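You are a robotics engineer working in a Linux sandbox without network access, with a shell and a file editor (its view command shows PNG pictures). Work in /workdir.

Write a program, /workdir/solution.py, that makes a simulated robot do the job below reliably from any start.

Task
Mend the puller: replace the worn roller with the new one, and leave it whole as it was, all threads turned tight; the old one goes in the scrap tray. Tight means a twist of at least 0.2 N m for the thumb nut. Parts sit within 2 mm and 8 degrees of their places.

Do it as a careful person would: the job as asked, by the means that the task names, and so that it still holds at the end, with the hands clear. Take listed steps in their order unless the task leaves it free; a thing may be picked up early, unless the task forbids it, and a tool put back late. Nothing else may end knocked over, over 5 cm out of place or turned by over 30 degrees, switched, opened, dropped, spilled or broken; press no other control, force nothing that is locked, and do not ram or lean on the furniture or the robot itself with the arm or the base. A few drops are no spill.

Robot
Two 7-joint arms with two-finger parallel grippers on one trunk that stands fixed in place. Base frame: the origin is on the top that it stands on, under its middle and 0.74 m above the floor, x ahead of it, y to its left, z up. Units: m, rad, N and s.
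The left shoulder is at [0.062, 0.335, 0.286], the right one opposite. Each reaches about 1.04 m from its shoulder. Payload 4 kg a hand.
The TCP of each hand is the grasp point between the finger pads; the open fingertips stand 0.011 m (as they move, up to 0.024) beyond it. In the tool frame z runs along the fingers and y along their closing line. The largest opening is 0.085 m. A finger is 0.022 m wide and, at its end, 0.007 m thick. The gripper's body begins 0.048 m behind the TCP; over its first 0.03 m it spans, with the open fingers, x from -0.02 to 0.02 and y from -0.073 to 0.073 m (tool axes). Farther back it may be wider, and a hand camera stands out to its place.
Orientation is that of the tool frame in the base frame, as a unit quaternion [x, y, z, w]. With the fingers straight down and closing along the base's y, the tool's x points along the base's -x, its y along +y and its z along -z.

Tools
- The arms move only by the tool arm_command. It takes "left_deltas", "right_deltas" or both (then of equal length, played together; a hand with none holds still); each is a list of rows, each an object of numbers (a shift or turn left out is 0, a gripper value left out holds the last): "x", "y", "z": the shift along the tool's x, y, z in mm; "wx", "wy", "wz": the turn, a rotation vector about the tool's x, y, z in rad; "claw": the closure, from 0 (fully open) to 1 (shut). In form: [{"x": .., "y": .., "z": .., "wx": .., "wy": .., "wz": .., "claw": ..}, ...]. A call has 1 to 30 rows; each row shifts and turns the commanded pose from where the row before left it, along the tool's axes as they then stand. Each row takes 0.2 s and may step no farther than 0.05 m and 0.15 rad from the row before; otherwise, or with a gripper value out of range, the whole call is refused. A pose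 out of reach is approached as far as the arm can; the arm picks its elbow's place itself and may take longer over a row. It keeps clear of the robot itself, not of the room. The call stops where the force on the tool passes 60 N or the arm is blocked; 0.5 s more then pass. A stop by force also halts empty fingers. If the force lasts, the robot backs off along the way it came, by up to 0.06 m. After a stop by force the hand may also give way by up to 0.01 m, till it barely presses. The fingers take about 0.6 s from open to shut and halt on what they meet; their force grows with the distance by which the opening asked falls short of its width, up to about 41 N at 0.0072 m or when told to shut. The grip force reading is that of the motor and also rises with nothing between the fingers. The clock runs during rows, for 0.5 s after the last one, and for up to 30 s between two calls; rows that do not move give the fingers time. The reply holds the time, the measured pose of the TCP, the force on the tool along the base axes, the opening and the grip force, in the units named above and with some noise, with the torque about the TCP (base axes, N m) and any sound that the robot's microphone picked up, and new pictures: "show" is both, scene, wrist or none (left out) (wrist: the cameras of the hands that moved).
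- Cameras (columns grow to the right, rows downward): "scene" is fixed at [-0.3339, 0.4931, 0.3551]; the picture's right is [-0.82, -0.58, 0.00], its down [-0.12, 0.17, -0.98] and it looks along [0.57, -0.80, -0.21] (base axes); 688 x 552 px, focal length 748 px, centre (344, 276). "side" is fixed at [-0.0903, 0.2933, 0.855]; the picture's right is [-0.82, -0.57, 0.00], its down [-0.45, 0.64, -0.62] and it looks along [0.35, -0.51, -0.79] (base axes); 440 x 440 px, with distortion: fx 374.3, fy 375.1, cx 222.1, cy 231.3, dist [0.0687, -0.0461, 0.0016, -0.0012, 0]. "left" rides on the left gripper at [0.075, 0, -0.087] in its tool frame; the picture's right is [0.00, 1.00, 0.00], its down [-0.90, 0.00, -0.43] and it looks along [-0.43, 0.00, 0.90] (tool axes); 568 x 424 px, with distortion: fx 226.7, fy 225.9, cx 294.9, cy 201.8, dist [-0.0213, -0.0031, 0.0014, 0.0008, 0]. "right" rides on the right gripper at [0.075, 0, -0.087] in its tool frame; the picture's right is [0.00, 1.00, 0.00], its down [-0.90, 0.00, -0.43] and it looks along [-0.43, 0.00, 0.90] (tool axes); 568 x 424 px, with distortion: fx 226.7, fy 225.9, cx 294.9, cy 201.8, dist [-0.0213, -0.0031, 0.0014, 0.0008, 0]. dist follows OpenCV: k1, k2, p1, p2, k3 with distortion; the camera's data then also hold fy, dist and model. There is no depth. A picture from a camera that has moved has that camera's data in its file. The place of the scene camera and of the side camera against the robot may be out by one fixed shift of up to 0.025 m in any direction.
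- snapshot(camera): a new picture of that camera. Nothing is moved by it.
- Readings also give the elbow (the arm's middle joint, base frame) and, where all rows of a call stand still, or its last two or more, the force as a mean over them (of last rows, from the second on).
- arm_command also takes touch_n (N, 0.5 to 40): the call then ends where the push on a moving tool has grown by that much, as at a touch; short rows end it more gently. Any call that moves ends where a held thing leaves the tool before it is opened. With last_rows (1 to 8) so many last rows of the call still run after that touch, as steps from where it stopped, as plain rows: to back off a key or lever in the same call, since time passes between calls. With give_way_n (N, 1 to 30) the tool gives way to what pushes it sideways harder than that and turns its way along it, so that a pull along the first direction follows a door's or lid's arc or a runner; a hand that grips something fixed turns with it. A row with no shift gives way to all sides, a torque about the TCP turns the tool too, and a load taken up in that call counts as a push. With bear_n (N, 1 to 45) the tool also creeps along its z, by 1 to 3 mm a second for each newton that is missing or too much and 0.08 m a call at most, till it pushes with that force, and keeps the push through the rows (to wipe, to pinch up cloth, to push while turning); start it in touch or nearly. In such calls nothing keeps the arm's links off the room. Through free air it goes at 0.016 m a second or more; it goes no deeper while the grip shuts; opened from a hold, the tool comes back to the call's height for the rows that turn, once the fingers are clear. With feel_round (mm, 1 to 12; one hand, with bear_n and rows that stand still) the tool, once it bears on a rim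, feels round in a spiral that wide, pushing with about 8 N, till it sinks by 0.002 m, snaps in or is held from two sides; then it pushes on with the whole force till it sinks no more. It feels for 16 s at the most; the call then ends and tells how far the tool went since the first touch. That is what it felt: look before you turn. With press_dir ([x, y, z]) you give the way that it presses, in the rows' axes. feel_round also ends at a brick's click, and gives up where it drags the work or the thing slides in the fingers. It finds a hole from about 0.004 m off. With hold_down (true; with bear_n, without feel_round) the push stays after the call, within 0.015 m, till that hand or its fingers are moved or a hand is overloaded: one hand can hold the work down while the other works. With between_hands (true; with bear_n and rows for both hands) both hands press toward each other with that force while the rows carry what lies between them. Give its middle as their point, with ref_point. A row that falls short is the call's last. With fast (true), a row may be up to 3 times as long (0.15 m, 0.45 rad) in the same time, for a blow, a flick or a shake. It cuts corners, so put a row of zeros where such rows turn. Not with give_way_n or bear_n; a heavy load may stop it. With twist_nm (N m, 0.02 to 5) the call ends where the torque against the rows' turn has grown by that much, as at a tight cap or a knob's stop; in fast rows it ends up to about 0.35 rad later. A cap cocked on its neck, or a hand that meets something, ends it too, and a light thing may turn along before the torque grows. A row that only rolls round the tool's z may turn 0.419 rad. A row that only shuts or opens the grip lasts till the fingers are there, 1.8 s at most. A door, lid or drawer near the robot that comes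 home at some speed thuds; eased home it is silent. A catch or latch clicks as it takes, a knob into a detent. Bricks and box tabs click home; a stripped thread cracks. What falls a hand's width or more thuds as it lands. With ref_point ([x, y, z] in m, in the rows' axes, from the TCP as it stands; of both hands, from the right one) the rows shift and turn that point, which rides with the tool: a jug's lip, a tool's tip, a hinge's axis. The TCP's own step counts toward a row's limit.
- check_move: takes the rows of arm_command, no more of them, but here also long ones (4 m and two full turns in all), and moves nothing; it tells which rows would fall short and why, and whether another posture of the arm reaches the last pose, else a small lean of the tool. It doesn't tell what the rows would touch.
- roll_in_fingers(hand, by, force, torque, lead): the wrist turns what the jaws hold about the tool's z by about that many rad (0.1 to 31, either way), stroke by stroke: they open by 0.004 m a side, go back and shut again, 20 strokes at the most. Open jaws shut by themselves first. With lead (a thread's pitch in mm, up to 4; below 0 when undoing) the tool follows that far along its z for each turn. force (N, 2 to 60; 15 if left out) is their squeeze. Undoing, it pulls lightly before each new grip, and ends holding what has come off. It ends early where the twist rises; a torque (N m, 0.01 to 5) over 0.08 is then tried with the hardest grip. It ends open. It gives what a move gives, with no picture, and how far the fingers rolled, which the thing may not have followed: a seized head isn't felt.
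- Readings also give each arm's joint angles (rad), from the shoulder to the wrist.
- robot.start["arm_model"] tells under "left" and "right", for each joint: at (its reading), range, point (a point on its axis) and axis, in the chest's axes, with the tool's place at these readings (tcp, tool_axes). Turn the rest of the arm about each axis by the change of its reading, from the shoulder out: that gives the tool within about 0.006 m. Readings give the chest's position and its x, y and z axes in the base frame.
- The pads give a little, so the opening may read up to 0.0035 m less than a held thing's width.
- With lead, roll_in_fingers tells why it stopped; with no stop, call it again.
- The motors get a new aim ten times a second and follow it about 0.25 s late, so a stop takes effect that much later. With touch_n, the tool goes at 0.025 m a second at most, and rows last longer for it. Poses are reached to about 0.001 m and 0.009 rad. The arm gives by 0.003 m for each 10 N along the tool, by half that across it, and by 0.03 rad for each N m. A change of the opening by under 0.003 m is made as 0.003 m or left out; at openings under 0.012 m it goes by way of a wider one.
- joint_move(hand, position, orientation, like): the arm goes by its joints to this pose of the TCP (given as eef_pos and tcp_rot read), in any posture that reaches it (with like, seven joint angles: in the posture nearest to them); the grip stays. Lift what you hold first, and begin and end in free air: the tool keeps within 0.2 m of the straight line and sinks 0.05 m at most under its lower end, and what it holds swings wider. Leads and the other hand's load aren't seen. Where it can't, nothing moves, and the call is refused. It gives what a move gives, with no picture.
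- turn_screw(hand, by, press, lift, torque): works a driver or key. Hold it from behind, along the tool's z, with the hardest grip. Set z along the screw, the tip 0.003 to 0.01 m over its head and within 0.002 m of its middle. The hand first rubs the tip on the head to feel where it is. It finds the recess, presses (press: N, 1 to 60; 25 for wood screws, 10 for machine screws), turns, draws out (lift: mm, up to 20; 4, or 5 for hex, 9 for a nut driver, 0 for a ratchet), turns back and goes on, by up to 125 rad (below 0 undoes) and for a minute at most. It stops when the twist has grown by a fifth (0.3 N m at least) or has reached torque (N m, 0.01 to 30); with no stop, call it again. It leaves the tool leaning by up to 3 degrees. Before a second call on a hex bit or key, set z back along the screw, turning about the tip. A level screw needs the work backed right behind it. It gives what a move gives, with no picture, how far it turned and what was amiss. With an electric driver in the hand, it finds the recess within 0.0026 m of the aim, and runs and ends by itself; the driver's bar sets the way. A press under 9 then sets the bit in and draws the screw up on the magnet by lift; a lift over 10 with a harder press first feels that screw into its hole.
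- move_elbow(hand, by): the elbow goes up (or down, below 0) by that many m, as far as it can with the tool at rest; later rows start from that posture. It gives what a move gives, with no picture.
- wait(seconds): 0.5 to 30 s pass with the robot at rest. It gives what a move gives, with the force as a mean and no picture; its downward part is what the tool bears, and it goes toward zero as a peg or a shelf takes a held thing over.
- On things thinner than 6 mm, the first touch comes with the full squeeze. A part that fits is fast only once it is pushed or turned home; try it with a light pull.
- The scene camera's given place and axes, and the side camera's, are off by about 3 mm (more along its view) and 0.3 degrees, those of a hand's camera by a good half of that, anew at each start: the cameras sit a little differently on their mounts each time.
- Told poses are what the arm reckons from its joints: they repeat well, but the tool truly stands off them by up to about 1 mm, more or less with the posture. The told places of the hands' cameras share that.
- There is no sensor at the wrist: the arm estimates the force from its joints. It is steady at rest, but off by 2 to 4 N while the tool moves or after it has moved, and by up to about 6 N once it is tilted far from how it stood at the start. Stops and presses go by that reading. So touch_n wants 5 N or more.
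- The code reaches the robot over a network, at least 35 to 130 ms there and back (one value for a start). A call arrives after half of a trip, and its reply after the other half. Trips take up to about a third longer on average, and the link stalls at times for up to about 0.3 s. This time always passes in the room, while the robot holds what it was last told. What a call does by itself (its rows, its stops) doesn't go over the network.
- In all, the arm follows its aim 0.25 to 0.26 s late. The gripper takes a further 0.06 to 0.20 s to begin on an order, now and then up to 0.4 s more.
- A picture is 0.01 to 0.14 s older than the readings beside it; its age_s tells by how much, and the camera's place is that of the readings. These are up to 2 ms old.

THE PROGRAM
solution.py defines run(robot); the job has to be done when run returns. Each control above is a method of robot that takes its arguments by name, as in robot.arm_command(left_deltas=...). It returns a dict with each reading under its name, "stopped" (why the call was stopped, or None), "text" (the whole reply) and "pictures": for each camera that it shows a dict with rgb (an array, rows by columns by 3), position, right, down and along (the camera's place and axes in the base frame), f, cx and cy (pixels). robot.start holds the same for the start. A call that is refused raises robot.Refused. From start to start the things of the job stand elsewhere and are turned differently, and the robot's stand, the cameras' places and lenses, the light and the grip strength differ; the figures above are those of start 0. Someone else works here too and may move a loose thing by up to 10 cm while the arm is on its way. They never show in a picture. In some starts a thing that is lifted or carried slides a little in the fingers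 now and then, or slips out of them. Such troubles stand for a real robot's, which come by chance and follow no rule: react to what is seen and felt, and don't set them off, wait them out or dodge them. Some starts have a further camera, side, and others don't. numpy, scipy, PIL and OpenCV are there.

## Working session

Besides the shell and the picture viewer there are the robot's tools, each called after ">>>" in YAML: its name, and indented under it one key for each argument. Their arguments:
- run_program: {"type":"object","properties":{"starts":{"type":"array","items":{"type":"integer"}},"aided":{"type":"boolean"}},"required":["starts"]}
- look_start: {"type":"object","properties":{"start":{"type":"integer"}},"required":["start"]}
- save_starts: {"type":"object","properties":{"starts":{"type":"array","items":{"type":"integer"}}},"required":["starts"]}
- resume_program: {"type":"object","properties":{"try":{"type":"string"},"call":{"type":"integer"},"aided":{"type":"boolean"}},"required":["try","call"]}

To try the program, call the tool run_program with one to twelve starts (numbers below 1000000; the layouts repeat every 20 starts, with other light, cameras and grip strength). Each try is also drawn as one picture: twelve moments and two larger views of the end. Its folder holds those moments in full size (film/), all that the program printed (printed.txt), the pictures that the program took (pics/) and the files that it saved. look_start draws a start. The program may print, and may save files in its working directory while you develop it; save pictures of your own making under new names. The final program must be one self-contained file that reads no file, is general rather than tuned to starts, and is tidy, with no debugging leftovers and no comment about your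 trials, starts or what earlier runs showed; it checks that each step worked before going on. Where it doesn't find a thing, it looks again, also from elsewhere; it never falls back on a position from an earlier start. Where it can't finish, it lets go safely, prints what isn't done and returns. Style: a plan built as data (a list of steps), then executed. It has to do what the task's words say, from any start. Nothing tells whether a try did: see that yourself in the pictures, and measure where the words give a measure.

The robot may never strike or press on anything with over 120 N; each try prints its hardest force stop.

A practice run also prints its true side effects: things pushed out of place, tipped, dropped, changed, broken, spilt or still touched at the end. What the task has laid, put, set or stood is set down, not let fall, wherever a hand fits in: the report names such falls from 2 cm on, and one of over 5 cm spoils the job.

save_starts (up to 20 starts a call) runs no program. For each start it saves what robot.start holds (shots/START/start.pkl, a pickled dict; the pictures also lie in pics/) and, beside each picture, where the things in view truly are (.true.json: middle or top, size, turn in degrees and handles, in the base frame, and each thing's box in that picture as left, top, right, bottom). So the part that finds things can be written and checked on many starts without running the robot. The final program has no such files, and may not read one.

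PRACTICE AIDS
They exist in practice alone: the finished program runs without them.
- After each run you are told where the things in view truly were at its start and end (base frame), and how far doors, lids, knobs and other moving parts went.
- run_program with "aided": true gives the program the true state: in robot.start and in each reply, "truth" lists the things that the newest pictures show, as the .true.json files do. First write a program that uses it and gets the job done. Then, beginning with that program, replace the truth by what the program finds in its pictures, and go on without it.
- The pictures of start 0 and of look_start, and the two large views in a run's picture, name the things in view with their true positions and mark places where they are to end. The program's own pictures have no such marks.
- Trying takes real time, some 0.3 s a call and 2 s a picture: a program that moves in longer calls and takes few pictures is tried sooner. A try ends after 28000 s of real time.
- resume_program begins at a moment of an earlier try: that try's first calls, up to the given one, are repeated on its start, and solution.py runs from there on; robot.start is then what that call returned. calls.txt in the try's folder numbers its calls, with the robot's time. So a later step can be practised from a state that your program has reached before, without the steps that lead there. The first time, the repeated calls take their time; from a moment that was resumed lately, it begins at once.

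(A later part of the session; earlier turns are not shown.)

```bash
        """The pose that has the held part over its seat with its foot at the height of floor."""
        yaw = self.puller_yaw()
        if not KINDS[self.hold.name].round:
            yaw = HOME_YAW - 0.5 + wrapped(seat.heading + self.hold.turn - HOME_YAW + 0.5)
        return self.hold.poses(seat.top, floor, yaw, 0)

    def nut_is_free(self):
        """Pull lightly at the nut in the fingers: it follows only if it is off its thread."""
        arm, pose, height = self.arm, self.arm.pose.copy(), self.arm.tcp[2]
        arm.push(pose + UP * 0.0035, 0.002)
        followed = arm.tcp[2] - height
        arm.push(pose, 0.002)
        return followed > 0.0022

    def tighten(self, start):
        """Grip the nut anew and turn it on slowly. Tells whether the wrist then feels it to be tight."""
        arm = self.arm
        arm.roll(start[3] - arm.pose[3], opening=NUT.width + 0.01)
        arm.move(start)
        arm.roll(-0.3, rate=0.05)
        twists = [arm.twist]
        for number in range(10):
            arm.roll(-0.08, opening=None if number else 0, rate=0.05)
            twists.append(arm.twist)
        return np.mean(twists[-3:]) - twists[0] > 0.15

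    # ---- finding things

    def locate(self, view, name, span=0.012):
        """Measure a thing near where it is thought to be. Tells whether it is there."""
        kind, place = KINDS[name], self.places[name]
        headings = [0.0] if kind.round else place.heading + np.radians(np.arange(-9, 9.1, 1.5))
        score, seen = match(view, kind, place.top, span, anywhere, headings, 0.001)
        if score < 0.35:
            return False

        def scene(numbers):
            return [(view, placed(kind.edges, [*numbers[:2], place.top[2]], turned(numbers[2])))]

        fits = [fit(scene, [*seen.top[:2], seen.heading + flip], [0.003, 0.003, 1e-6 if kind.round else 0.05],
                    blur=kind.blur) for flip in ((0,) if kind.round else (0, np.pi))]
        (x, y, heading), share = max(fits, key=lambda result: result[1])
        if share < 0.3:
            return False
        self.places[name] = Place(np.array([x, y, place.top[2]]), heading)
        return True

    def look_from_above(self, spot, height):
        yaws, leans = np.array(list(product(YAWS, LEANS))).T
        poses = np.stack(np.broadcast_arrays(*spot[:2], height, yaws, leans), -1)
        self.travel(self.best_of(poses, self.balls(), rise=0))
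        return self.arm.view(self.mount)

    def look_for(self, name):
        if not self.locate(self.look_from_above(self.places[name].top, CLEAR_HEIGHT), name):
            self.search(name)

    def search(self, name):
        """Look for a thing that is not where it was, from above that place and from round about it."""
        kind, bench = KINDS[name], self.bench
        last = self.places.pop(name)
        others = bench.blocks()

        def allowed(points):
            return (bench.at(bench.gap, points) > 0) & (bench.beside(others, points).min(-1) > 0)

        self.places[name] = last
        for x, y, height in [(0, 0, 0.24), (0, 0.1, 0.2), (0, -0.1, 0.2), (-0.1, 0, 0.2), (0.1, 0, 0.2), (0, 0.1, 0.33)]:
            try:
                view = self.look_from_above(last.top + [x, y, 0], height)
            except Trouble:
                continue
            step = 0.0012 if kind.round else 0.002
            score, place = match(view, kind, np.array([*last.top[:2] + [x, y], kind.height]), 0.2, allowed,
                                 headings_of(kind, step), step)
            if score > 0.5:
                self.places[name] = place
                self.seated.discard(name)
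                return
        raise Trouble(f"the {name} is nowhere to be seen")

    # ---- getting about

    def balls(self):
        """The hand as it is now, with what it holds."""
        balls = hand_balls(self.arm.opening)
        if self.hold:
            balls = np.vstack([balls, np.pad(self.hold.foot, ((0, 0), (0, 1)))])
        return balls

    def way_to(self, pose):
        """Up, across and down to a pose, crossing as low as there is room; None if there is no such way."""
        start, balls = self.arm.pose, self.balls()
        count = int(np.linalg.norm((pose - start) * [1, 1, 0, 0.1, 0.3]) / 0.006) + 2
        lowest = max(start[2], pose[2])
        if count == 2:
            return [pose]
        for height in np.arange(lowest, max(lowest, 0.36) + 0.005, 0.01):
            across = np.linspace(start, pose, count)
            across[:, 2] = height
            if self.arm.reaches(across[1:]).all() and self.bench.room(across, balls).min() > 0.012:
                return [across[0], across[-1], pose]
        return None

    def travel(self, pose):
        way = self.way_to(pose)
        if way is None:
            raise Trouble("there is no free way for the hand")
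        for waypoint in way:
            if abs(waypoint - self.arm.pose).max() > 0.0003:
                self.carry(waypoint)

    def carry(self, pose, step=0.04):
        self.arm.move(pose, step)
        if self.hold:
            self.check_grip(self.hold.name)

    def best_of(self, poses, balls, without=(), costs=0.0, rise=HOVER):
        """Of poses, the one that the arm can get down to with the most room and the least lean."""
        costs = costs + 0.05 * abs(poses[:, 3] - HOME_YAW) + abs(poses[:, 4]) + 0.3 * (poses[:, 4] != 0)
        reached = self.arm.reaches(poses) & self.arm.reaches(poses + UP * rise)
        poses, costs = poses[reached], costs[reached]
        room = self.bench.room(poses, balls, without) if len(poses) else costs
        costs = costs + 40 * (0.012 - room).clip(0) + 200 * (0.004 - room).clip(0)
        for index in [index for index in np.argsort(costs) if room[index] > 0][:12]:
            way = self.way_to(poses[index] + UP * rise)
            if way is not None and self.arm.can_follow(way + [poses[index]]):
                return poses[index]
        raise Trouble("there is no room for the hand")

    # ---- taking and putting

    def grasps(self, name, yaws, leans):
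        """The poses that have the fingers round a part where it is."""
        kind, top = KINDS[name], self.places[name].top
        depth = np.minimum(kind.depth, kind.height - 0.0015 - 0.011 * abs(np.sin(leans)))
        poses = np.stack(np.broadcast_arrays(top[0], top[1], top[2] - depth / 2, yaws, leans), -1).astype(float)
        ahead = depth / 2 / np.cos(leans) - fingertip(kind.width)
        poses[..., :3] += tool_axes(poses)[..., 2] * np.asarray(ahead)[..., None]
        return poses

    def reach_round(self, name, yaw):
        """Bring the open fingers round a part that is on the puller."""
        pose = self.grasps(name, yaw, 0.0)
        self.arm.fingers(KINDS[name].width + SLACK)
        self.travel(pose + UP * (0.105 + fingertip(KINDS[name].width) - pose[2]))
        self.descend(pose)

    def descend(self, pose):
        self.arm.move(pose, 0.01, touch_n=10)

    def fetch(self, name):
        """Have a part in the hand, clear of the table and the puller."""
        arm, kind = self.arm, KINDS[name]
        if not self.hold:
            if name in self.seated:
                self.reach_round(name, self.puller_yaw())
            else:
                self.reach_round_loose(name)
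            arm.fingers(0)
            self.check_grip(name)
            self.take_hold(name)
        foot = (arm.pose[:3] + self.hold.foot @ arm.axes.T)[:, 2].min()
        clear = STUD_TOP + 0.013 if foot > BASE_TOP / 2 else 0.015
        if foot < clear:
            self.carry(arm.pose + UP * (clear - foot), 0.01)

    def reach_round_loose(self, name):
        """Bring the open fingers round a part on the table, as seen from right over it."""
        arm, kind = self.arm, KINDS[name]
        arm.fingers(kind.width + SLACK)
        for _ in range(5):
            before = self.places[name]
            across = before.heading + np.pi * np.arange(-3.5, 3)
            yaws, leans = np.array(list(product(YAWS if kind.round else across, LEANS))).T
            pose = self.best_of(self.grasps(name, yaws, leans), hand_balls(kind.width + SLACK), [name])
            self.travel(pose + UP * HOVER)
            if not self.locate(arm.view(self.mount), name):
                self.search(name)
            turn = 0 if kind.round else wrapped(2 * (self.places[name].heading - before.heading)) / 2
            if np.linalg.norm(self.places[name].top - before.top) < 0.003 and abs(turn) < 0.05:
                pose = self.grasps(name, pose[3] + turn, pose[4])
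                arm.move(pose + UP * (kind.depth + 0.008))
                self.descend(pose)
                return
        raise Trouble(f"the {name} does not stay put")

    def take_hold(self, name):
        arm, place = self.arm, self.places.pop(name)
        top = (place.top - arm.tcp) @ arm.axes * [1, 0, 1]
        turn = arm.pose[3] - place.heading
        lean = arm.pose[4] if abs(arm.pose[4]) > 0.03 else 0.0
        self.hold = Hold(name, top, tool_axes([0, 0, 0, turn, lean]).T, turn, lean)
        self.seated.discard(name)

    def check_grip(self, name):
        if abs(self.arm.opening - KINDS[name].width) > 0.004:
            raise Trouble(f"the {name} is not between the fingers")

    def check_hold(self, adopt=True):
        """See whether the part still sits in the fingers as it was taken; if not, take it anew."""
        hold, kind, view = self.hold, KINDS[self.hold.name], self.arm.view(self.mount)

        def scene(numbers):
            axes = Rotation.from_rotvec([0, *numbers[3:]]).as_matrix() @ hold.axes
            return [(view, placed(placed(kind.edges, hold.top + numbers[:3], axes), view.tcp, view.tool))]

        doubt = [0.003, 0.0005, 1e-6, 1e-6, 1e-6] if kind.round else [0.003, 0.0005, 0.0005, 0.05, 0.01]
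        numbers, share = fit(scene, np.zeros(5), doubt, (5, 3, 2, 1.5), kind.blur)
        if abs(numbers[0]) > 0.0015 or abs(numbers[3]) > 0.035 or share < 0.25:
            self.regrip("has slid in the fingers")

    def regrip(self, why):
        name = self.hold.name
        self.fetch(name)
        self.set_aside()
        raise Trouble(f"the {name} {why}")

    def set_aside(self):
        """Stand the held part on a bare place near the puller, with room round it."""
        hold, kind, bench = self.hold, KINDS[self.hold.name], self.bench
        spots = bench.points[::4, ::4][bench.bare[::4, ::4]]
        spots = spots[np.linalg.norm(spots[:, :2] - self.arm.shoulder[:2], axis=1) < 0.63]
        choices = []
        for yaw in HOME_YAW + np.pi / 4 * np.array([0, -1, -2, 1] if kind.round else [0, -1, -2, -3, 1, 2]):
            outline = spots[:, None] + kind.foot[::2] @ turned(yaw - hold.turn).T
            margin = np.minimum(bench.beside(bench.blocks(), outline).min(-1), bench.at(bench.gap, outline)).min(-1)
            free = (margin > 0.018) & bench.at(bench.bare, outline).all(-1)
            far = np.linalg.norm(spots[free] - bench.puller.top, axis=1) + 4 * (0.03 - margin[free]).clip(0)
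            choices.append(np.column_stack([hold.poses(spots[free], 0, yaw, hold.lean), far]))
        choices = np.concatenate(choices)
        choices = choices[self.arm.reaches(choices[:, :5] * [1, 1, 1, 1, 0])]
        pose = self.best_of(choices[:, :5], hand_balls(kind.width + SLACK), costs=choices[:, 5], rise=0.02)
        self.travel(pose + UP * 0.02)
        self.set_down(pose, Place(pose[:3] + tool_axes(pose) @ hold.top, pose[3] - hold.turn))

    def set_down(self, pose, place, on_puller=False):
        """Lower the held part till it stands, let go of it and see that it is in its place."""
        arm, name = self.arm, self.hold.name
        arm.push(pose - UP * 0.001, 0.004, touch_n=10)
        self.check_grip(name)
        if arm.tcp[2] - pose[2] > (0.0025 if on_puller else 0.012):
            if on_puller:
                self.regrip("does not go down to its seat")
            raise Trouble(f"something is in the way of the {name}")
        self.hold, self.places[name] = None, place
        if on_puller:
            self.seated.add(name)
        self.let_go(name)

    def let_go(self, name):
        """Open the fingers, draw back and see that the part stays in its place."""
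        arm, place = self.arm, self.places[name]
        arm.fingers(KINDS[name].width + SLACK)
        arm.move(arm.pose + UP * HOVER, 0.02)
        there = self.locate(arm.view(self.mount), name)
        if name in self.seated:
            self.places[name] = place


def anywhere(points):
    return True


def headings_of(kind, step):
    """The headings to try in a search with pixels of that size."""
    return [0.0] if kind.round else np.arange(-np.pi / 2, np.pi / 2, 2 * step / kind.radius)


def run(robot):
    job = Job(robot)
    for number, (action, *things) in enumerate(PLAN):
        for _ in range(ATTEMPTS):
            try:
                getattr(job, action)(*things)
                break
            except Trouble as trouble:
                print(f"{action}: {trouble}")
                job.back_off()
        else:
            job.give_up()
            print("Not done:", "; ".join(" ".join(step) for step in PLAN[number:]))
            return
    print("The puller is mended and the worn roller is in the scrap tray.")
E
cat > src/z_dev.py <<'E'


# ================= development hook (not part of the final program)
import pickle as _pk, time as _tm, traceback as _tb, os as _os
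np.set_printoptions(suppress=True, linewidth=220, precision=1)
_LOG = []; _NOTES = open('notes.txt', 'w'); _T = [0.0]
def _note(*a):
    print(f'[{len(_LOG)} t{_T[0]:.0f}]', *a, file=_NOTES, flush=True)
class _Rec:
    def __init__(s, robot, old=None, upto=0):
        s.r = robot; s.Refused = robot.Refused; s.old = old; s.upto = upto; s.truth = {}
        s.start = old['start'] if old else robot.start
    def __getattr__(s, name):
        def f(**kw):
            i = len(_LOG)
            if i < s.upto:
                n, k, rep = s.old['log'][i]
                if n != name: _note('REPLAY MISMATCH', i, n, name)
                _LOG.append((n, k, rep)); rep = _unpack(rep)
            else:
                try: rep = getattr(s.r, name)(**kw)
                except s.Refused as e:
                    _note('REFUSED', name, e); _LOG.append((name, kw, {'refused': str(e)})); raise
                _LOG.append((name, kw, _pack(rep)))
            if 'refused' in rep: raise s.Refused(rep['refused'])
            _T[0] = rep.get('t', _T[0])
            if rep.get('stopped'): _note('   STOP', rep['stopped'][:150], np.array(rep.get('right_eef_pos', 0)) * 1000)
            odd = [l for l in rep['text'].split('\n') if not l.startswith(('left_', 'right_', 'chest', 't:', 'right joints', 'left joints', 'every row', 'stopped'))]
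            if odd: _note('   TEXT', ' | '.join(odd)[:250])
            return rep
        return f
def _pack(rep):
    rep = dict(rep); rep['pictures'] = {c: dict(p, rgb=cv2.imencode('.png', p['rgb'])[1]) for c, p in rep.get('pictures', {}).items()}; return rep
def _unpack(rep):
    rep = dict(rep); rep['pictures'] = {c: dict(p, rgb=cv2.imdecode(p['rgb'], 1)) for c, p in rep.get('pictures', {}).items()}; return rep
def _wrap(owner, name, say):
    g = globals() if owner is None else None
    f = g[name] if g else getattr(owner, name)
    def w(*a, **k):
        r = f(*a, **k); say(r, *a, **k); return r
    if g: g[name] = w
    else: setattr(owner, name, w)
def _truth(job, name):
    key = {'new roller': 'roller'}.get(name, name.replace('left ', '').replace('right ', ''))
    ts = [t for t in job.arm.reply.get('truth') or [] if t['name'] == key]
    if not ts: return ''
    p = job.places[name].top if name in job.places else job.arm.tcp
    t = min(ts, key=lambda t: np.linalg.norm(np.array(t['centre'][:2]) - p[:2]))
    return f"truth {np.array(t['centre']) * 1000} yaw {t['yaw']} tilt {t['tilt']}"
_wrap(None, 'match', lambda r, v, kind, *a: _note('   match %.2f' % r[0], r[1] and (r[1].top * 1000, round(float(np.degrees(r[1].heading)), 1))))
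_wrap(None, 'fit', lambda r, *a, **k: _note('   fit %.2f' % r[1], r[0] * 1000))
_wrap(Job, 'locate', lambda r, job, v, name, *a, **k: _note('  locate', name, r, job.places[name].top * 1000, _truth(job, name)))
_wrap(Job, 'best_of', lambda r, job, poses, balls, without=(), **k: _note('  best', r[:3] * 1000, np.degrees(r[3:]), 'room', job.bench.room(r[None], balls, without) * 1000))
_wrap(Job, 'take_hold', lambda r, job, name: _note('  hold', name, job.hold.top * 1000, 'op', job.arm.opening, 'grip', job.arm.reply['right_grasp_force']))
_wrap(Job, 'nut_is_free', lambda r, job: _note('  free', r, (np.diff([_LOG[i][2]['right_eef_pos'][2] for i in (-3, -2, -1)]) * 1000), [_LOG[i][2]['right_force'][2] for i in (-3, -2, -1)]))
_wrap(Arm, 'roll', lambda r, arm, angle, **k: arm.opening < 0.03 and _note('  roll %.2f' % angle, (arm.tcp - arm.aim) * 1000, 'F', arm.reply['right_force'], 'Mz', arm.twist, [(t['centre'][2], t['yaw']) for t in arm.reply.get('truth') or [] if t['name'] == 'thumb nut' and np.linalg.norm(t['centre'][:2] - arm.tcp[:2]) < 0.01]))
_wrap(Arm, 'push', lambda r, arm, pose, step=0.04, **k: step < 0.005 and _note('  push', pose[:3] * 1000, 'off', (arm.tcp - pose[:3]) * 1000, 'F', arm.reply['right_force']))
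def _steps():
    for name in {s[0] for s in PLAN}:
        def mk(name, f):
            def w(job, *a):
                _note('STEP', name, *a)
                try: return f(job, *a)
                except Trouble as e: _note('TROUBLE', e); raise
            return w
        setattr(Job, name, mk(name, getattr(Job, name)))
_steps()
_run = run
def run(robot):
    old = _pk.load(open(REPLAY[0], 'rb')) if REPLAY else None
    rec = _Rec(robot, old, REPLAY[1] if REPLAY else 0)
    try: _run(rec)
    except Exception: _note(_tb.format_exc()); raise
    finally: _pk.dump({'start': rec.start, 'log': _LOG}, open('log.pkl', 'wb'))
E
cat > build.py <<'E'
import sys,glob
main=''.join(open(f).read() for f in sorted(glob.glob('/workdir/src/[a-y]_*.py')))
open('/workdir/main.py','w').write(main)
if sys.argv[1]=='final': open('/workdir/solution.py','w').write(main)
else:
    rep=None if len(sys.argv)<3 else (f'/workdir/runs/{sys.argv[2]}/log.pkl',int(sys.argv[3]))
    open('/workdir/solution.py','w').write(main+f'\nREPLAY={rep!r}\n'+open('/workdir/src/z_dev.py').read())
E
python3 build.py dev; python3 -c "import main"; wc -l main.py; python3 -m pyflakes main.py 2>&1 | head
```

```text
/dev/vda        252G  2.0G   80G   3% /
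1058 main.py
python3.13: No module named pyflakes
```

```bash
cd /workdir && ls && wc -l src/*.py main.py solution.py && cat build.py && cat src/a_shapes.py
```

```text
build.py
kin.py
lib0.py
main.py
montage.py
pics
runs
shots
show.py
solution.py
src
start0
v
vis0.py
   185 src/a_shapes.py
   144 src/b_vision.py
   211 src/c_arm.py
   518 src/d_job.py
    74 src/z_dev.py
  1058 main.py
  1134 solution.py
  3324 total
import sys,glob
main=''.join(open(f).read() for f in sorted(glob.glob('/workdir/src/[a-y]_*.py')))
open('/workdir/main.py','w').write(main)
if sys.argv[1]=='final': open('/workdir/solution.py','w').write(main)
else:
    rep=None if len(sys.argv)<3 else (f'/workdir/runs/{sys.argv[2]}/log.pkl',int(sys.argv[3]))
    open('/workdir/solution.py','w').write(main+f'\nREPLAY={rep!r}\n'+open('/workdir/src/z_dev.py').read())
"""Mend the elastic puller: take it apart, swap the worn roller for the new one, build it up again.

The right arm does all the work and sees with its own camera. Lengths are in m, angles in rad.
"""
from dataclasses import dataclass
from itertools import product

import cv2
import numpy as np
from scipy import ndimage
from scipy.spatial.transform import Rotation

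PLAN = [
    ("make_room",),
    ("survey",),
    ("measure_puller",),
    ("unscrew", "right thumb nut"),
    ("take_off", "right thumb nut"),
    ("unscrew", "left thumb nut"),
    ("take_off", "left thumb nut"),
    ("take_off", "gear cover"),
    ("take_off", "right spacer"),
    ("take_off", "left spacer"),
    ("take_off", "small gear"),
    ("take_off", "large gear"),
    ("take_off", "bearing plate"),
    ("scrap", "worn roller"),
    ("put_on", "new roller"),
    ("put_on", "bearing plate"),
    ("put_on", "large gear"),
    ("put_on", "small gear"),
    ("put_on", "left spacer"),
    ("put_on", "right spacer"),
    ("put_on", "gear cover"),
    ("put_on", "left thumb nut"),
    ("screw_tight", "left thumb nut"),
    ("put_on", "right thumb nut"),
    ("screw_tight", "right thumb nut"),
    ("withdraw",),
]
ATTEMPTS = 8


class Trouble(Exception):
    """A step cannot go on as planned."""


# ---------------------------------------------------------------- the things

SAMPLES = (np.arange(9) + 0.5) / 9


def turned(angle):
    return Rotation.from_euler("z", angle).as_matrix()


def wrapped(angle):
    return (angle + np.pi) % (2 * np.pi) - np.pi


def ring(radius, pieces, z=0.0, y=0.0):
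    """A circular edge, as an array [piece, sample, point or outward normal, xyz]."""
    angle = (np.arange(pieces)[:, None] + SAMPLES) * 2 * np.pi / pieces
    normal = np.stack([np.cos(angle), np.sin(angle), 0 * angle], -1)
    return np.stack([normal * radius + [0, y, z], normal], -2)


def rectangle(half_x, half_y, z=0.0, x=0.0, corner=0.002):
    """The four edges of a rectangle without its corners, in the form that ring gives."""
    sides = []
    for normal in np.array([[1.0, 0, 0], [-1, 0, 0], [0, 1, 0], [0, -1, 0]]):
        out, half = (half_x, half_y - corner) if normal[0] else (half_y, half_x - corner)
        pieces = round(half / 0.004)
        along = ((np.arange(pieces)[:, None] + SAMPLES) / pieces * 2 - 1) * half
        points = normal * out + along[..., None] * np.cross([0, 0, 1], normal) + [x, 0, z]
        sides.append(np.stack([points, np.broadcast_to(normal, points.shape)], -2))
    return np.concatenate(sides)


def placed(edges, position, axes):
    moved = edges @ axes.T
    moved[..., 0, :] += position
    return moved


@dataclass
class Kind:
    """What a thing looks like. Its own frame has its origin in the middle of its top."""
    width: float
    length: float
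    height: float
    depth: float        # how far the fingertips reach down its sides
    edges: np.ndarray   # the edges of its top
    tint: tuple         # ranges of log(red / green), log(green / blue) and brightness
    blur: float = 0.3   # in pixels; teeth make a soft outline

    @property
    def round(self):
        return self.width == self.length

    @property
    def radius(self):
        return np.linalg.norm(self.edges[..., 0, :2], axis=-1).max()

    @property
    def face(self):
        """Lines on its top, between the outline and the bore."""
        if self.round:
            return np.concatenate([ring(share * self.width, 3) for share in (0.28, 0.35, 0.42)])
        return np.concatenate([rectangle(self.width / 2 - gap, self.length / 2 - gap) for gap in (0.003, 0.012)])

    @property
    def foot(self):
        """Points on the outline of its underside."""
        outline = ring(self.width / 2, 16) if self.round else rectangle(self.width / 2, self.length / 2, corner=0)
        return outline[:, 4, 0] - [0, 0, self.height]


@dataclass
class Place:
    """Where a thing is: the middle of its top, and how it is turned about the vertical."""
    top: np.ndarray
    heading: float = 0.0


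GREEN = ((-2.0, -0.2), (0.1, 2.0), (25, 255))
ORANGE = ((0.35, 1.3), (0.3, 2.5), (50, 255))
RED = ((0.55, 3.0), (-0.7, 0.3), (20, 255))
BRASS = ((-0.15, 0.55), (0.1, 3.0), (20, 255))
BROWN = ((0.1, 0.6), (-0.05, 0.5), (15, 130))
BLACK = ((-0.3, 0.3), (-0.3, 0.3), (0, 85))
PALE = ((-0.15, 0.2), (-0.15, 0.3), (55, 255))

BORE = 0.0043
STUDS = (-0.060, 0.060)     # along the puller, from the middle of its cover
WHEEL_SHAFT, ROLLER_SHAFT = -0.017, 0.015
STUD_TOP, SHAFT_TOP, BASE_TOP = 0.0885, 0.0726, 0.014
THREAD_PITCH, THREAD_LENGTH = 0.00125, 0.0077
TRAY_FLOOR = 0.004

ROLLER_EDGES = np.concatenate([ring(0.018, 16), ring(0.008, 12), ring(BORE, 8)])
PLATE_EDGES = np.concatenate(
    [rectangle(0.022, 0.074)] + [ring(BORE, 6, y=y) for y in (*STUDS, WHEEL_SHAFT, ROLLER_SHAFT)])

NUT = Kind(0.026, 0.026, 0.015, 0.012, np.concatenate([ring(0.0135, 16, -0.0007), ring(0.0045, 8)]), BRASS)
SPACER = Kind(0.0155, 0.0155, 0.014, 0.011, np.concatenate([ring(0.0076, 12), ring(BORE, 8)]), BLACK)
SMALL_GEAR = Kind(0.026, 0.026, 0.010, 0.008, np.concatenate([ring(0.0135, 10), ring(BORE, 8)]), BRASS, 1.3)
LARGE_GEAR = Kind(0.036, 0.036, 0.010, 0.008, np.concatenate([ring(0.0185, 10), ring(BORE, 8)]), PALE, 1.3)
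COVER = Kind(0.044, 0.148, 0.008, 0.0065, PLATE_EDGES, GREEN)
BEARING_PLATE = Kind(0.044, 0.148, 0.008, 0.0065, PLATE_EDGES, PALE)
WORN_ROLLER = Kind(0.036, 0.036, 0.030, 0.013, ROLLER_EDGES, BROWN)
NEW_ROLLER = Kind(0.036, 0.036, 0.030, 0.018, ROLLER_EDGES, ORANGE)
TRAY = Kind(0.090, 0.110, 0.028, 0.0, rectangle(0.045, 0.055, corner=0.008), RED)

# Each part's kind, and its seat: how far along the puller, and the height of its top.
PARTS = {
    "right thumb nut": (NUT, STUDS[0], 0.090),
    "left thumb nut": (NUT, STUDS[1], 0.090),
    "gear cover": (COVER, 0.0, 0.075),
    "right spacer": (SPACER, STUDS[0], 0.067),
    "left spacer": (SPACER, STUDS[1], 0.067),
    "small gear": (SMALL_GEAR, WHEEL_SHAFT, 0.063),
    "large gear": (LARGE_GEAR, ROLLER_SHAFT, 0.063),
    "bearing plate": (BEARING_PLATE, 0.0, 0.053),
    "worn roller": (WORN_ROLLER, ROLLER_SHAFT, 0.044),
    "new roller": (NEW_ROLLER, ROLLER_SHAFT, 0.044),
}
KINDS = {name: kind for name, (kind, _, _) in PARTS.items()} | {"scrap tray": TRAY}


def whole_puller_edges():
    """The edges that show on the whole puller from above; its frame stands on the table under the cover."""
    cover = rectangle(0.022, 0.074, 0.075)
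    base = rectangle(0.065, 0.080, BASE_TOP, x=0.035)[::2]
    edges = [cover[abs(cover[:, 4, 0, 0]) > 0.012], base[base[:, 4, 0, 0] > 0.035]]
    edges += [ring(BORE, 6, 0.075, y) for y in (WHEEL_SHAFT, ROLLER_SHAFT)]
    edges += [ring(0.0135, 12, 0.0893, y) for y in STUDS] + [ring(0.0032, 6, STUD_TOP, y) for y in STUDS]
    return np.concatenate(edges)


# The puller's fixed pieces as blocks: x, y, half sizes, top.
PULLER_BLOCKS = [(0.035, 0.0, 0.065, 0.080, BASE_TOP), (0.035, 0.0, 0.013, 0.106, 0.008),
                 (0.070, 0.015, 0.022, 0.022, 0.062), (0.0, WHEEL_SHAFT, 0.013, 0.013, 0.044),
                 (0.0, 0.0, 0.004, 0.021, SHAFT_TOP)] + [(0.0, y, 0.007, 0.007, STUD_TOP) for y in STUDS]
```

```bash
cd /workdir && cat src/b_vision.py src/c_arm.py
```

```text
# ---------------------------------------------------------------- seeing

CAMERA_PLACE = np.array([0.075, 0.0, -0.0876])
CAMERA_AXES = Rotation.from_rotvec([-0.349, -0.349, 1.543]).as_matrix()


class View:
    """A picture of the hand's camera. mount is how the camera sits off its drawing: a shift and a turn."""

    def __init__(self, picture, tcp, mount):
        self.rgb = np.asarray(picture["rgb"], np.float32)
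        self.focal = np.array([picture["f"], picture.get("fy", picture["f"])])
        self.centre = np.array([picture["cx"], picture["cy"]]) - 0.5
        self.dist = picture.get("dist", [0.0] * 5)
        told = Rotation.from_matrix(np.column_stack([picture[key] for key in ("right", "down", "along")]))
        self.tcp, self.tool = tcp, told.as_matrix() @ CAMERA_AXES.T
        self.mounted(mount)

    def mounted(self, mount):
        self.eye = self.tcp + self.tool @ (CAMERA_PLACE + mount[:3])
        self.axes = self.tool @ CAMERA_AXES @ Rotation.from_rotvec(mount[3:]).as_matrix()
        return self

    def project(self, points):
        """Pixels of points in the base frame; those far out of sight go to (-9, -9)."""
        x, y, z = np.moveaxis((points - self.eye) @ self.axes, -1, 0)
        in_front = np.hypot(x, y) < 1.9 * z
        x, y = x / np.where(in_front, z, 1), y / np.where(in_front, z, 1)
        k1, k2, p1, p2, k3 = self.dist
        r = x * x + y * y
        gain = 1 + r * (k1 + r * (k2 + r * k3))
        bent = np.stack([x * gain + 2 * p1 * x * y + p2 * (r + 2 * x * x),
                         y * gain + 2 * p2 * x * y + p1 * (r + 2 * y * y)], -1)
        return np.where(in_front[..., None], bent * self.focal + self.centre, -9.0)

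    def shows(self, pixels):
        return ((pixels > 3) & (pixels < np.array(self.rgb.shape[1::-1]) - 4)).all(-1)

    def sample(self, pixels):
        flat = pixels.reshape(-1, pixels.shape[-2], 2).astype(np.float32)
        colours = cv2.remap(self.rgb, flat, None, cv2.INTER_CUBIC, borderMode=cv2.BORDER_REPLICATE)
        return colours.reshape(*pixels.shape[:-1], 3).clip(0, 255)

    def bare_table(self, points):
        """Which points of the table top show bare: they lie in the largest calm grey area of the picture."""
        tone = np.log(cv2.GaussianBlur(self.rgb, (0, 0), 1.0) + 20)
        slope = np.hypot(cv2.Sobel(tone, -1, 1, 0), cv2.Sobel(tone, -1, 0, 1)).max(-1) / 8
        grey = (np.ptp(tone, axis=-1) < 0.2) & (tone.mean(-1) > np.log(75))
        areas, _ = ndimage.label(ndimage.binary_erosion(grey & (slope < 0.022), iterations=2, border_value=1))
        largest = 1 + np.bincount(areas.ravel(), minlength=2)[1:].argmax()
        table = ndimage.binary_dilation(areas == largest, iterations=3)
        islands, count = ndimage.label(~table)
        each = np.arange(1, count + 1)
        stain = ((ndimage.maximum(slope, islands, each) < 0.09) & (ndimage.sum(~grey, islands, each) < 3)
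                 & (ndimage.sum(~table, islands, each) < 1500))
        table |= np.r_[False, stain][islands]
        pixels = self.project(points)
        shown = self.shows(pixels)
        column, row = np.moveaxis(np.rint(pixels * shown[..., None]).astype(int), -1, 0)
        return shown & table[row, column]


def tinted(colours, tint):
    red, green, blue = np.moveaxis(np.log(colours + 4), -1, 0)
    measures = (red - green, green - blue, colours.mean(-1))
    return np.all([(low <= value) & (value <= high) for value, (low, high) in zip(measures, tint)], axis=0)


def match(view, kind, around, span, allowed, headings, step):
    """Search a level plane for the top of a thing, by its edges and its colour. Gives a score and a Place."""
    reach = int(kind.radius / step) + 2
    ticks = np.arange(-int(span / step) - reach, int(span / step) + reach + 1) * step
    points = np.stack([*np.meshgrid(ticks, ticks, indexing="ij"), np.zeros((len(ticks),) * 2)], -1) + around
    pixels = view.project(points)
    shown = view.shows(pixels)
    colours = cv2.GaussianBlur(view.sample(pixels), (0, 0), max(0.8, 0.0009 / step))
    tone = np.log(colours + 20)
    slope = (cv2.Sobel(tone, -1, 0, 1) + 1j * cv2.Sobel(tone, -1, 1, 0)) / 8
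    energy = (abs(slope) ** 2).mean(-1).astype(np.float32) + 1e-9
    sharp = np.clip(2 * (1 - 0.8 * cv2.GaussianBlur(energy, (0, 0), 3) / energy), 0, 1)
    # Squaring a slope doubles its angle, so that dark-to-light and light-to-dark count alike.
    lines = (slope ** 2).mean(-1) / (energy + 0.015 ** 2) * sharp * shown
    layers = [layer.astype(np.float32) for layer in (lines.real, lines.imag, tinted(colours, kind.tint) & shown)]
    valid = np.zeros(shown.shape, bool)
    valid[reach:-reach, reach:-reach] = allowed(points[reach:-reach, reach:-reach])
    best = (0.0, None)
    for heading in headings:
        edges = placed(kind.edges, 0, turned(heading)).reshape(-1, 2, 3)
        face = placed(kind.face, 0, turned(heading)).reshape(-1, 2, 3)
        normals = (edges[:, 1, 0] + 1j * edges[:, 1, 1]) ** 2
        responses = []
        for layer, spots, weights in zip(layers, (edges, edges, face), (normals.real, normals.imag, 1.0)):
            kernel = np.zeros((2 * reach + 1,) * 2, np.float32)
            np.add.at(kernel, tuple(np.rint(spots[:, 0, :2] / step).astype(int).T + reach), weights / len(spots))
            responses.append(cv2.filter2D(layer, -1, kernel))
        score = (responses[0] + responses[1]) * np.clip(responses[2] / 0.7, 0, 1) ** 2 * valid
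        peak = np.unravel_index(score.argmax(), score.shape)
        if score[peak] > best[0]:
            best = (float(score[peak]), Place(points[peak], heading))
    return best


def nearest_edges(view, edges, reach, blur):
    """For each piece of edge, the colour step nearest to it in the picture: pixels, normals and a weight."""
    pixels = view.project(edges[..., 0, :])
    normals = np.gradient(pixels, axis=1)[..., ::-1] * [1, -1]
    normals /= np.linalg.norm(normals, axis=-1, keepdims=True) + 1e-9
    shifts = np.arange(-reach - 3, reach + 3.01, 0.25)
    profile = view.sample(pixels[:, :, None] + normals[:, :, None] * shifts[:, None]).mean(1)
    profile = ndimage.gaussian_filter1d(profile, blur / 0.25, axis=1, mode="nearest")[:, 8:-8]
    steps = np.linalg.norm(profile[:, 4:] - profile[:, :-4], axis=-1) / (profile[:, 2:-2].mean(-1) + 30)
    shifts = shifts[11:-11]
    before, here, after = steps[:, :-2], steps[:, 1:-1], steps[:, 2:]
    peaks = (here >= before) & (here > after)
    best = np.arange(len(edges)), np.argmax(peaks * np.sqrt(here) * np.exp(-0.5 * (shifts / reach) ** 2), 1)
    fine = (before - after)[best] / (2 * (before - 2 * here + after)[best] - 1e-9)
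    shift = shifts[best[1]] + 0.25 * np.clip(fine, -1, 1)
    weights = peaks[best] * view.shows(pixels).all(1) * np.minimum(1, here[best] / 0.15)
    return pixels + normals * shift[:, None, None], normals, weights


def fit(scene, guess, doubt, reaches=(3, 2, 1.5, 1.5), blur=0.3):
    """Adjust the numbers in guess, each within about its doubt, till the model's edges lie on the pictures' edges.

    scene(numbers) gives pairs of a view and the edges in it. Gives the numbers and the share of edges met.
    """
    guess, doubt, change = np.array(guess, float), np.array(doubt), np.zeros(len(guess))
    for reach in reaches:
        found = [nearest_edges(view, edges, reach, blur) for view, edges in scene(guess + change * doubt)]
        strength = np.concatenate([weights for _, _, weights in found])

        def misses(trial):
            pairs = zip(scene(guess + trial * doubt), found)
            return np.concatenate([((view.project(edges[..., 0, :]) - aims) * normals).sum(-1).mean(1)
                                   for (view, edges), (aims, normals, _) in pairs])

        for _ in range(4):
            miss = misses(change)
            slopes = np.column_stack([misses(change + 1e-3 * unit) - miss for unit in np.eye(len(guess))]) / 1e-3
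            weighted = slopes.T * (4 * strength / (1 + (miss / (0.3 * reach)) ** 2))
            change -= np.linalg.solve(weighted @ slopes + np.eye(len(guess)), weighted @ miss + change)
    return guess + change * doubt, float(np.mean(strength * (abs(misses(change)) < 0.8)))


# ---------------------------------------------------------------- moving
# A pose is [x, y, z, yaw, lean]: the fingers point down, turned by yaw and leant about their closing line.

FULL_OPENING = 0.0853
WRIST_OFFSET, UPPER_ARM, FOREARM = 0.309, 0.4208, 0.3143
UP = np.array([0, 0, 1.0, 0, 0])


def tool_axes(poses):
    angles = np.asarray(poses)[..., 3:] + [0, np.pi]
    return Rotation.from_euler("ZY", angles.reshape(-1, 2)).as_matrix().reshape(*angles.shape[:-1], 3, 3)


def fingertip(opening):
    """How far the fingertips stand beyond the TCP; they swing forward as they close."""
    return 0.93 * np.sqrt(0.05714 ** 2 - (opening / 2 - 0.0049) ** 2) - 0.029


def hand_balls(opening):
    """The hand as balls in the tool's frame: x, y, z and radius."""
    half, tip = opening / 2, fingertip(opening)
    balls = [(x, half + 0.0035, tip - back, 0.005) for x in (-0.007, 0, 0.007) for back in (0.005, 0.015, 0.026)]
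    balls += [(0, half + 0.008, tip - 0.044, 0.015), (0, half / 2 + 0.030, -0.052, 0.019), (0, 0.05, -0.072, 0.021)]
    balls += [(x, -y, z, radius) for x, y, z, radius in balls]
    balls += [(0, 0, -0.075, 0.025), (0, 0, -0.11, 0.042)] + [(0, 0, z, 0.048) for z in (-0.16, -0.21, -0.26, -0.31)]
    return np.array(balls + [(0.082, 0, -0.1, 0.028), (0.05, 0, -0.12, 0.02)])


class Arm:
    """One arm. It keeps track of the commanded pose, which rows are relative to and which is not told."""

    def __init__(self, robot, hand):
        self.robot, self.hand = robot, hand
        joints = np.array(robot.start["arm_model"][hand]["point"]) + robot.start["chest position"]
        self.shoulder = np.array([*joints[0, :2], joints[1, 2]])
        self.pose = np.zeros(5)
        self.read(robot.start)
        self.restart()

    def read(self, reply):
        self.reply = reply
        self.tcp = np.array(reply[f"{self.hand}_eef_pos"])
        self.axes = Rotation.from_quat(reply[f"{self.hand}_tcp_rot"]).as_matrix()
        self.opening = reply[f"{self.hand}_opening"]
        self.twist = reply[f"{self.hand}_moment"][2]

    def restart(self):
        """Take the measured pose for the commanded one, as the robot does after a stop."""
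        self.aim, self.aim_axes = self.tcp.copy(), self.axes.copy()
        yaw = np.arctan2(-self.axes[0, 1], self.axes[1, 1])
        lean = np.arctan2(self.axes[2, 0], -self.axes[2, 2])
        self.pose = np.array([*self.tcp, self.pose[3] + wrapped(yaw - self.pose[3]), lean])

    def call(self, control, **arguments):
        try:
            return getattr(self.robot, control)(**arguments)
        except self.robot.Refused as refusal:
            raise Trouble(f"{control} was refused: {refusal}") from refusal

    def send(self, rows, **options):
        """Play rows, in as many calls as they need. Tells whether they were stopped."""
        for first in range(0, len(rows), 30):
            self.read(self.call("arm_command", **{f"{self.hand}_deltas": rows[first:first + 30]}, **options))
            if self.reply["stopped"]:
                self.restart()
                return True
        return False

    def rows(self, way, step=0.04, turn=0.14):
        """Rows through the poses of way, and where they leave the commanded pose. Shifts count in 0.1 mm."""
        rows, start, position, axes = [], self.pose, self.aim, self.aim_axes
        for end in way:
            count = int(max(np.linalg.norm((end - start)[:3]) / step, np.linalg.norm((end - start)[3:]) / turn)) + 1
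            for pose in np.linspace(start, end, count + 1)[1:]:
                shift = np.round(1000 * (pose[:3] - position) @ axes, 1)
                rotation = np.round(Rotation.from_matrix(axes.T @ tool_axes(pose)).as_rotvec(), 3)
                rows.append(dict(zip(("x", "y", "z", "wx", "wy", "wz"), map(float, (*shift, *rotation)))))
                position, axes = position + axes @ shift / 1000, axes @ Rotation.from_rotvec(rotation).as_matrix()
            start = end
        return rows, position, axes

    def push(self, pose, step=0.04, **options):
        """Go straight to a pose where something may be in the way. Tells whether the move was stopped."""
        rows, position, axes = self.rows([pose], step)
        if self.send(rows, **options):
            return True
        self.pose, self.aim, self.aim_axes = pose.copy(), position, axes
        return False

    def move(self, pose, step=0.04, **options):
        """Go straight to a pose through free air, and check that the tool is there."""
        if self.push(pose, step, **options):
            raise Trouble(self.reply["stopped"])
        turn = Rotation.from_matrix(self.axes @ self.aim_axes.T).as_rotvec()
        if np.linalg.norm(self.tcp - self.aim) > 0.004 or np.linalg.norm(turn) > 0.04:
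            self.restart()
            raise Trouble("the arm fell short")
        self.aim = self.aim + 0.25 * (self.tcp - self.aim)
        self.aim_axes = Rotation.from_rotvec(0.25 * turn).as_matrix() @ self.aim_axes

    def roll(self, angle, opening=None, before=0.0, after=0.0, rate=0.4, **options):
        """Set the fingers, turn about the vertical, and rise before and after that. Tells whether it was stopped."""
        count = int(abs(angle) / rate) + 1
        turn, before, after = round(-angle / count, 3), round(before, 4), round(after, 4)
        rows = [] if opening is None else [{"claw": 1 - opening / FULL_OPENING}]
        rows += [{"z": -1000 * before}] * bool(before) + [{"wz": turn}] * count + [{"z": -1000 * after}] * bool(after)
        if self.send(rows, **options):
            return True
        self.pose = self.pose + [0, 0, before + after, -turn * count, 0]
        self.aim = self.aim - self.aim_axes[:, 2] * (before + after)
        self.aim_axes = self.aim_axes @ turned(turn * count)
        return False

    def fingers(self, opening):
        self.send([{"claw": float(np.clip(1 - opening / FULL_OPENING, 0, 1))}])

    def view(self, mount):
        self.send([{"x": 0.0}], show="wrist")
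        return View(self.reply["pictures"][self.hand], self.tcp, mount)

    def wrist(self, poses):
        """From the shoulder to the wrist, and the last joint's angle with the elbow on top."""
        arm = poses[..., :3] - WRIST_OFFSET * tool_axes(poses)[..., 2] - self.shoulder
        return arm, poses[..., 3] + np.pi - np.arctan2(arm[..., 1], arm[..., 0])

    def reaches(self, poses):
        arm, last_joint = self.wrist(poses)
        length = np.linalg.norm(arm, axis=-1)
        return (length > 0.255) & (length < 0.715) & (abs(last_joint) < 2.45) & (np.hypot(*arm[..., :2].T).T > 0.15)

    def can_follow(self, way):
        rows, _, _ = self.rows(way, step=0.12, turn=0.5)
        return "short" not in self.call("check_move", **{f"{self.hand}_deltas": rows[:30]})["text"]

    def unfold(self, pose):
        """Go to an upright pose by the joints, into the posture with the elbow on top."""
        (x, y, z), last_joint = self.wrist(pose)
        elbow = np.arccos((x * x + y * y + z * z - UPPER_ARM ** 2 - FOREARM ** 2) / (2 * UPPER_ARM * FOREARM))
        lift = np.arctan2(np.hypot(x, y), z) - np.arctan2(FOREARM * np.sin(elbow), UPPER_ARM + FOREARM * np.cos(elbow))
        side = -np.sign(self.shoulder[1])
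        like = [side * np.arctan2(y, x), lift, 0, elbow, 0, np.pi - lift - elbow, side * wrapped(last_joint)]
        self.read(self.call("joint_move", hand=self.hand, position=pose[:3].tolist(), like=np.array(like).tolist(),
                            orientation=Rotation.from_matrix(tool_axes(pose)).as_quat().tolist()))
        self.pose = pose.copy()
        self.restart()
        if np.linalg.norm(self.tcp - pose[:3]) > 0.01:
            raise Trouble(f"the {self.hand} arm did not get to its place")


class Bench:
    """What is known of the table: where it is bare, where the things are, and how much room they leave."""

    CELL, CORNER = 0.003, np.array([-0.1, -0.55])

    def __init__(self, shoulders):
        ticks = [self.CORNER[axis] + self.CELL * np.arange(count) for axis, count in enumerate((267, 350))]
        self.points = np.stack([*np.meshgrid(*ticks, indexing="ij"), np.zeros((267, 350))], -1)
        self.bare = np.zeros((267, 350), bool)
        self.gap = None     # signed distance to whatever is neither bare table nor a known thing
        self.robot = [(x, y, 0, 0, 0, 0.052, 0.4) for x, y, _ in shoulders] + [(0, 0, 0, 0, 0, 0.055, 0.12)]
        self.puller = None
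        self.places = {}

    def at(self, layer, points):
        cells = np.rint((points[..., :2] - self.CORNER) / self.CELL).astype(int).clip(0, np.array(layer.shape) - 1)
        return layer[cells[..., 0], cells[..., 1]]

    def enclosed(self):
        """The bare table together with whatever stands within it."""
        radius = 0.1 / self.CELL
        return ndimage.distance_transform_edt(ndimage.distance_transform_edt(~self.bare) < radius) > radius - 1

    def on_puller(self, x, y, z):
        return self.puller.top + turned(self.puller.heading) @ [x, y, z]

    def blocks(self, without=()):
        """Known things as blocks with rounded corners: x, y, heading, half sizes, corner radius, top."""
        blocks = [(*self.on_puller(x, y, 0)[:2], self.puller.heading, half_x, half_y, 0, top)
                  for x, y, half_x, half_y, top in PULLER_BLOCKS]
        for name, place in self.places.items():
            kind = KINDS[name]
            sizes = (0, 0, kind.width / 2) if kind.round else (kind.width / 2, kind.length / 2, 0)
            blocks += [(*place.top[:2], place.heading, *sizes, place.top[2])] * (name not in without)
        return np.array(self.robot + blocks)

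    @staticmethod
    def beside(blocks, points):
        """The level distance from each point to each block."""
        x, y, heading, half_x, half_y, corner, _ = blocks.T
        offset = ((points[..., :1] - x) + 1j * (points[..., 1:2] - y)) * np.exp(-1j * heading)
        out_x, out_y = abs(offset.real) - half_x, abs(offset.imag) - half_y
        return np.hypot(out_x.clip(0), out_y.clip(0)) + np.maximum(out_x, out_y).clip(None, 0) - corner

    def map_strangers(self):
        """Whatever is not bare table, nor a known thing or its shadow, is to be kept clear of."""
        strange = ~self.bare & (self.beside(self.blocks(), self.points).min(-1) > 0.03)
        strange = ndimage.binary_opening(strange, iterations=2)
        self.gap = self.CELL * (ndimage.distance_transform_edt(~strange) - ndimage.distance_transform_edt(strange))

    def room(self, poses, balls, without=()):
        """The least distance between anything on the table and balls that ride on the tool, for each pose."""
        points = poses[:, None, :3] + balls[:, :3] @ tool_axes(poses).swapaxes(1, 2)
        height, blocks = points[..., 2], self.blocks(without)
        beside, above = self.beside(blocks, points), height[..., None] - blocks[:, 6]
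        known = np.where((beside > 0) & (above > 0), np.hypot(beside, above), np.maximum(beside, above)).min(-1)
        # Strange things are taken to be 0.11 m high at their edge and to rise steeply from there, up to 0.28 m.
        strange = np.maximum(self.at(self.gap, points) + (height - 0.11).clip(0) / 2, height - 0.28)
        table = np.where(balls[:, 3] > 0.01, height, np.inf)
        return (np.minimum(np.minimum(known, strange), table) - balls[:, 3]).min(-1)
```

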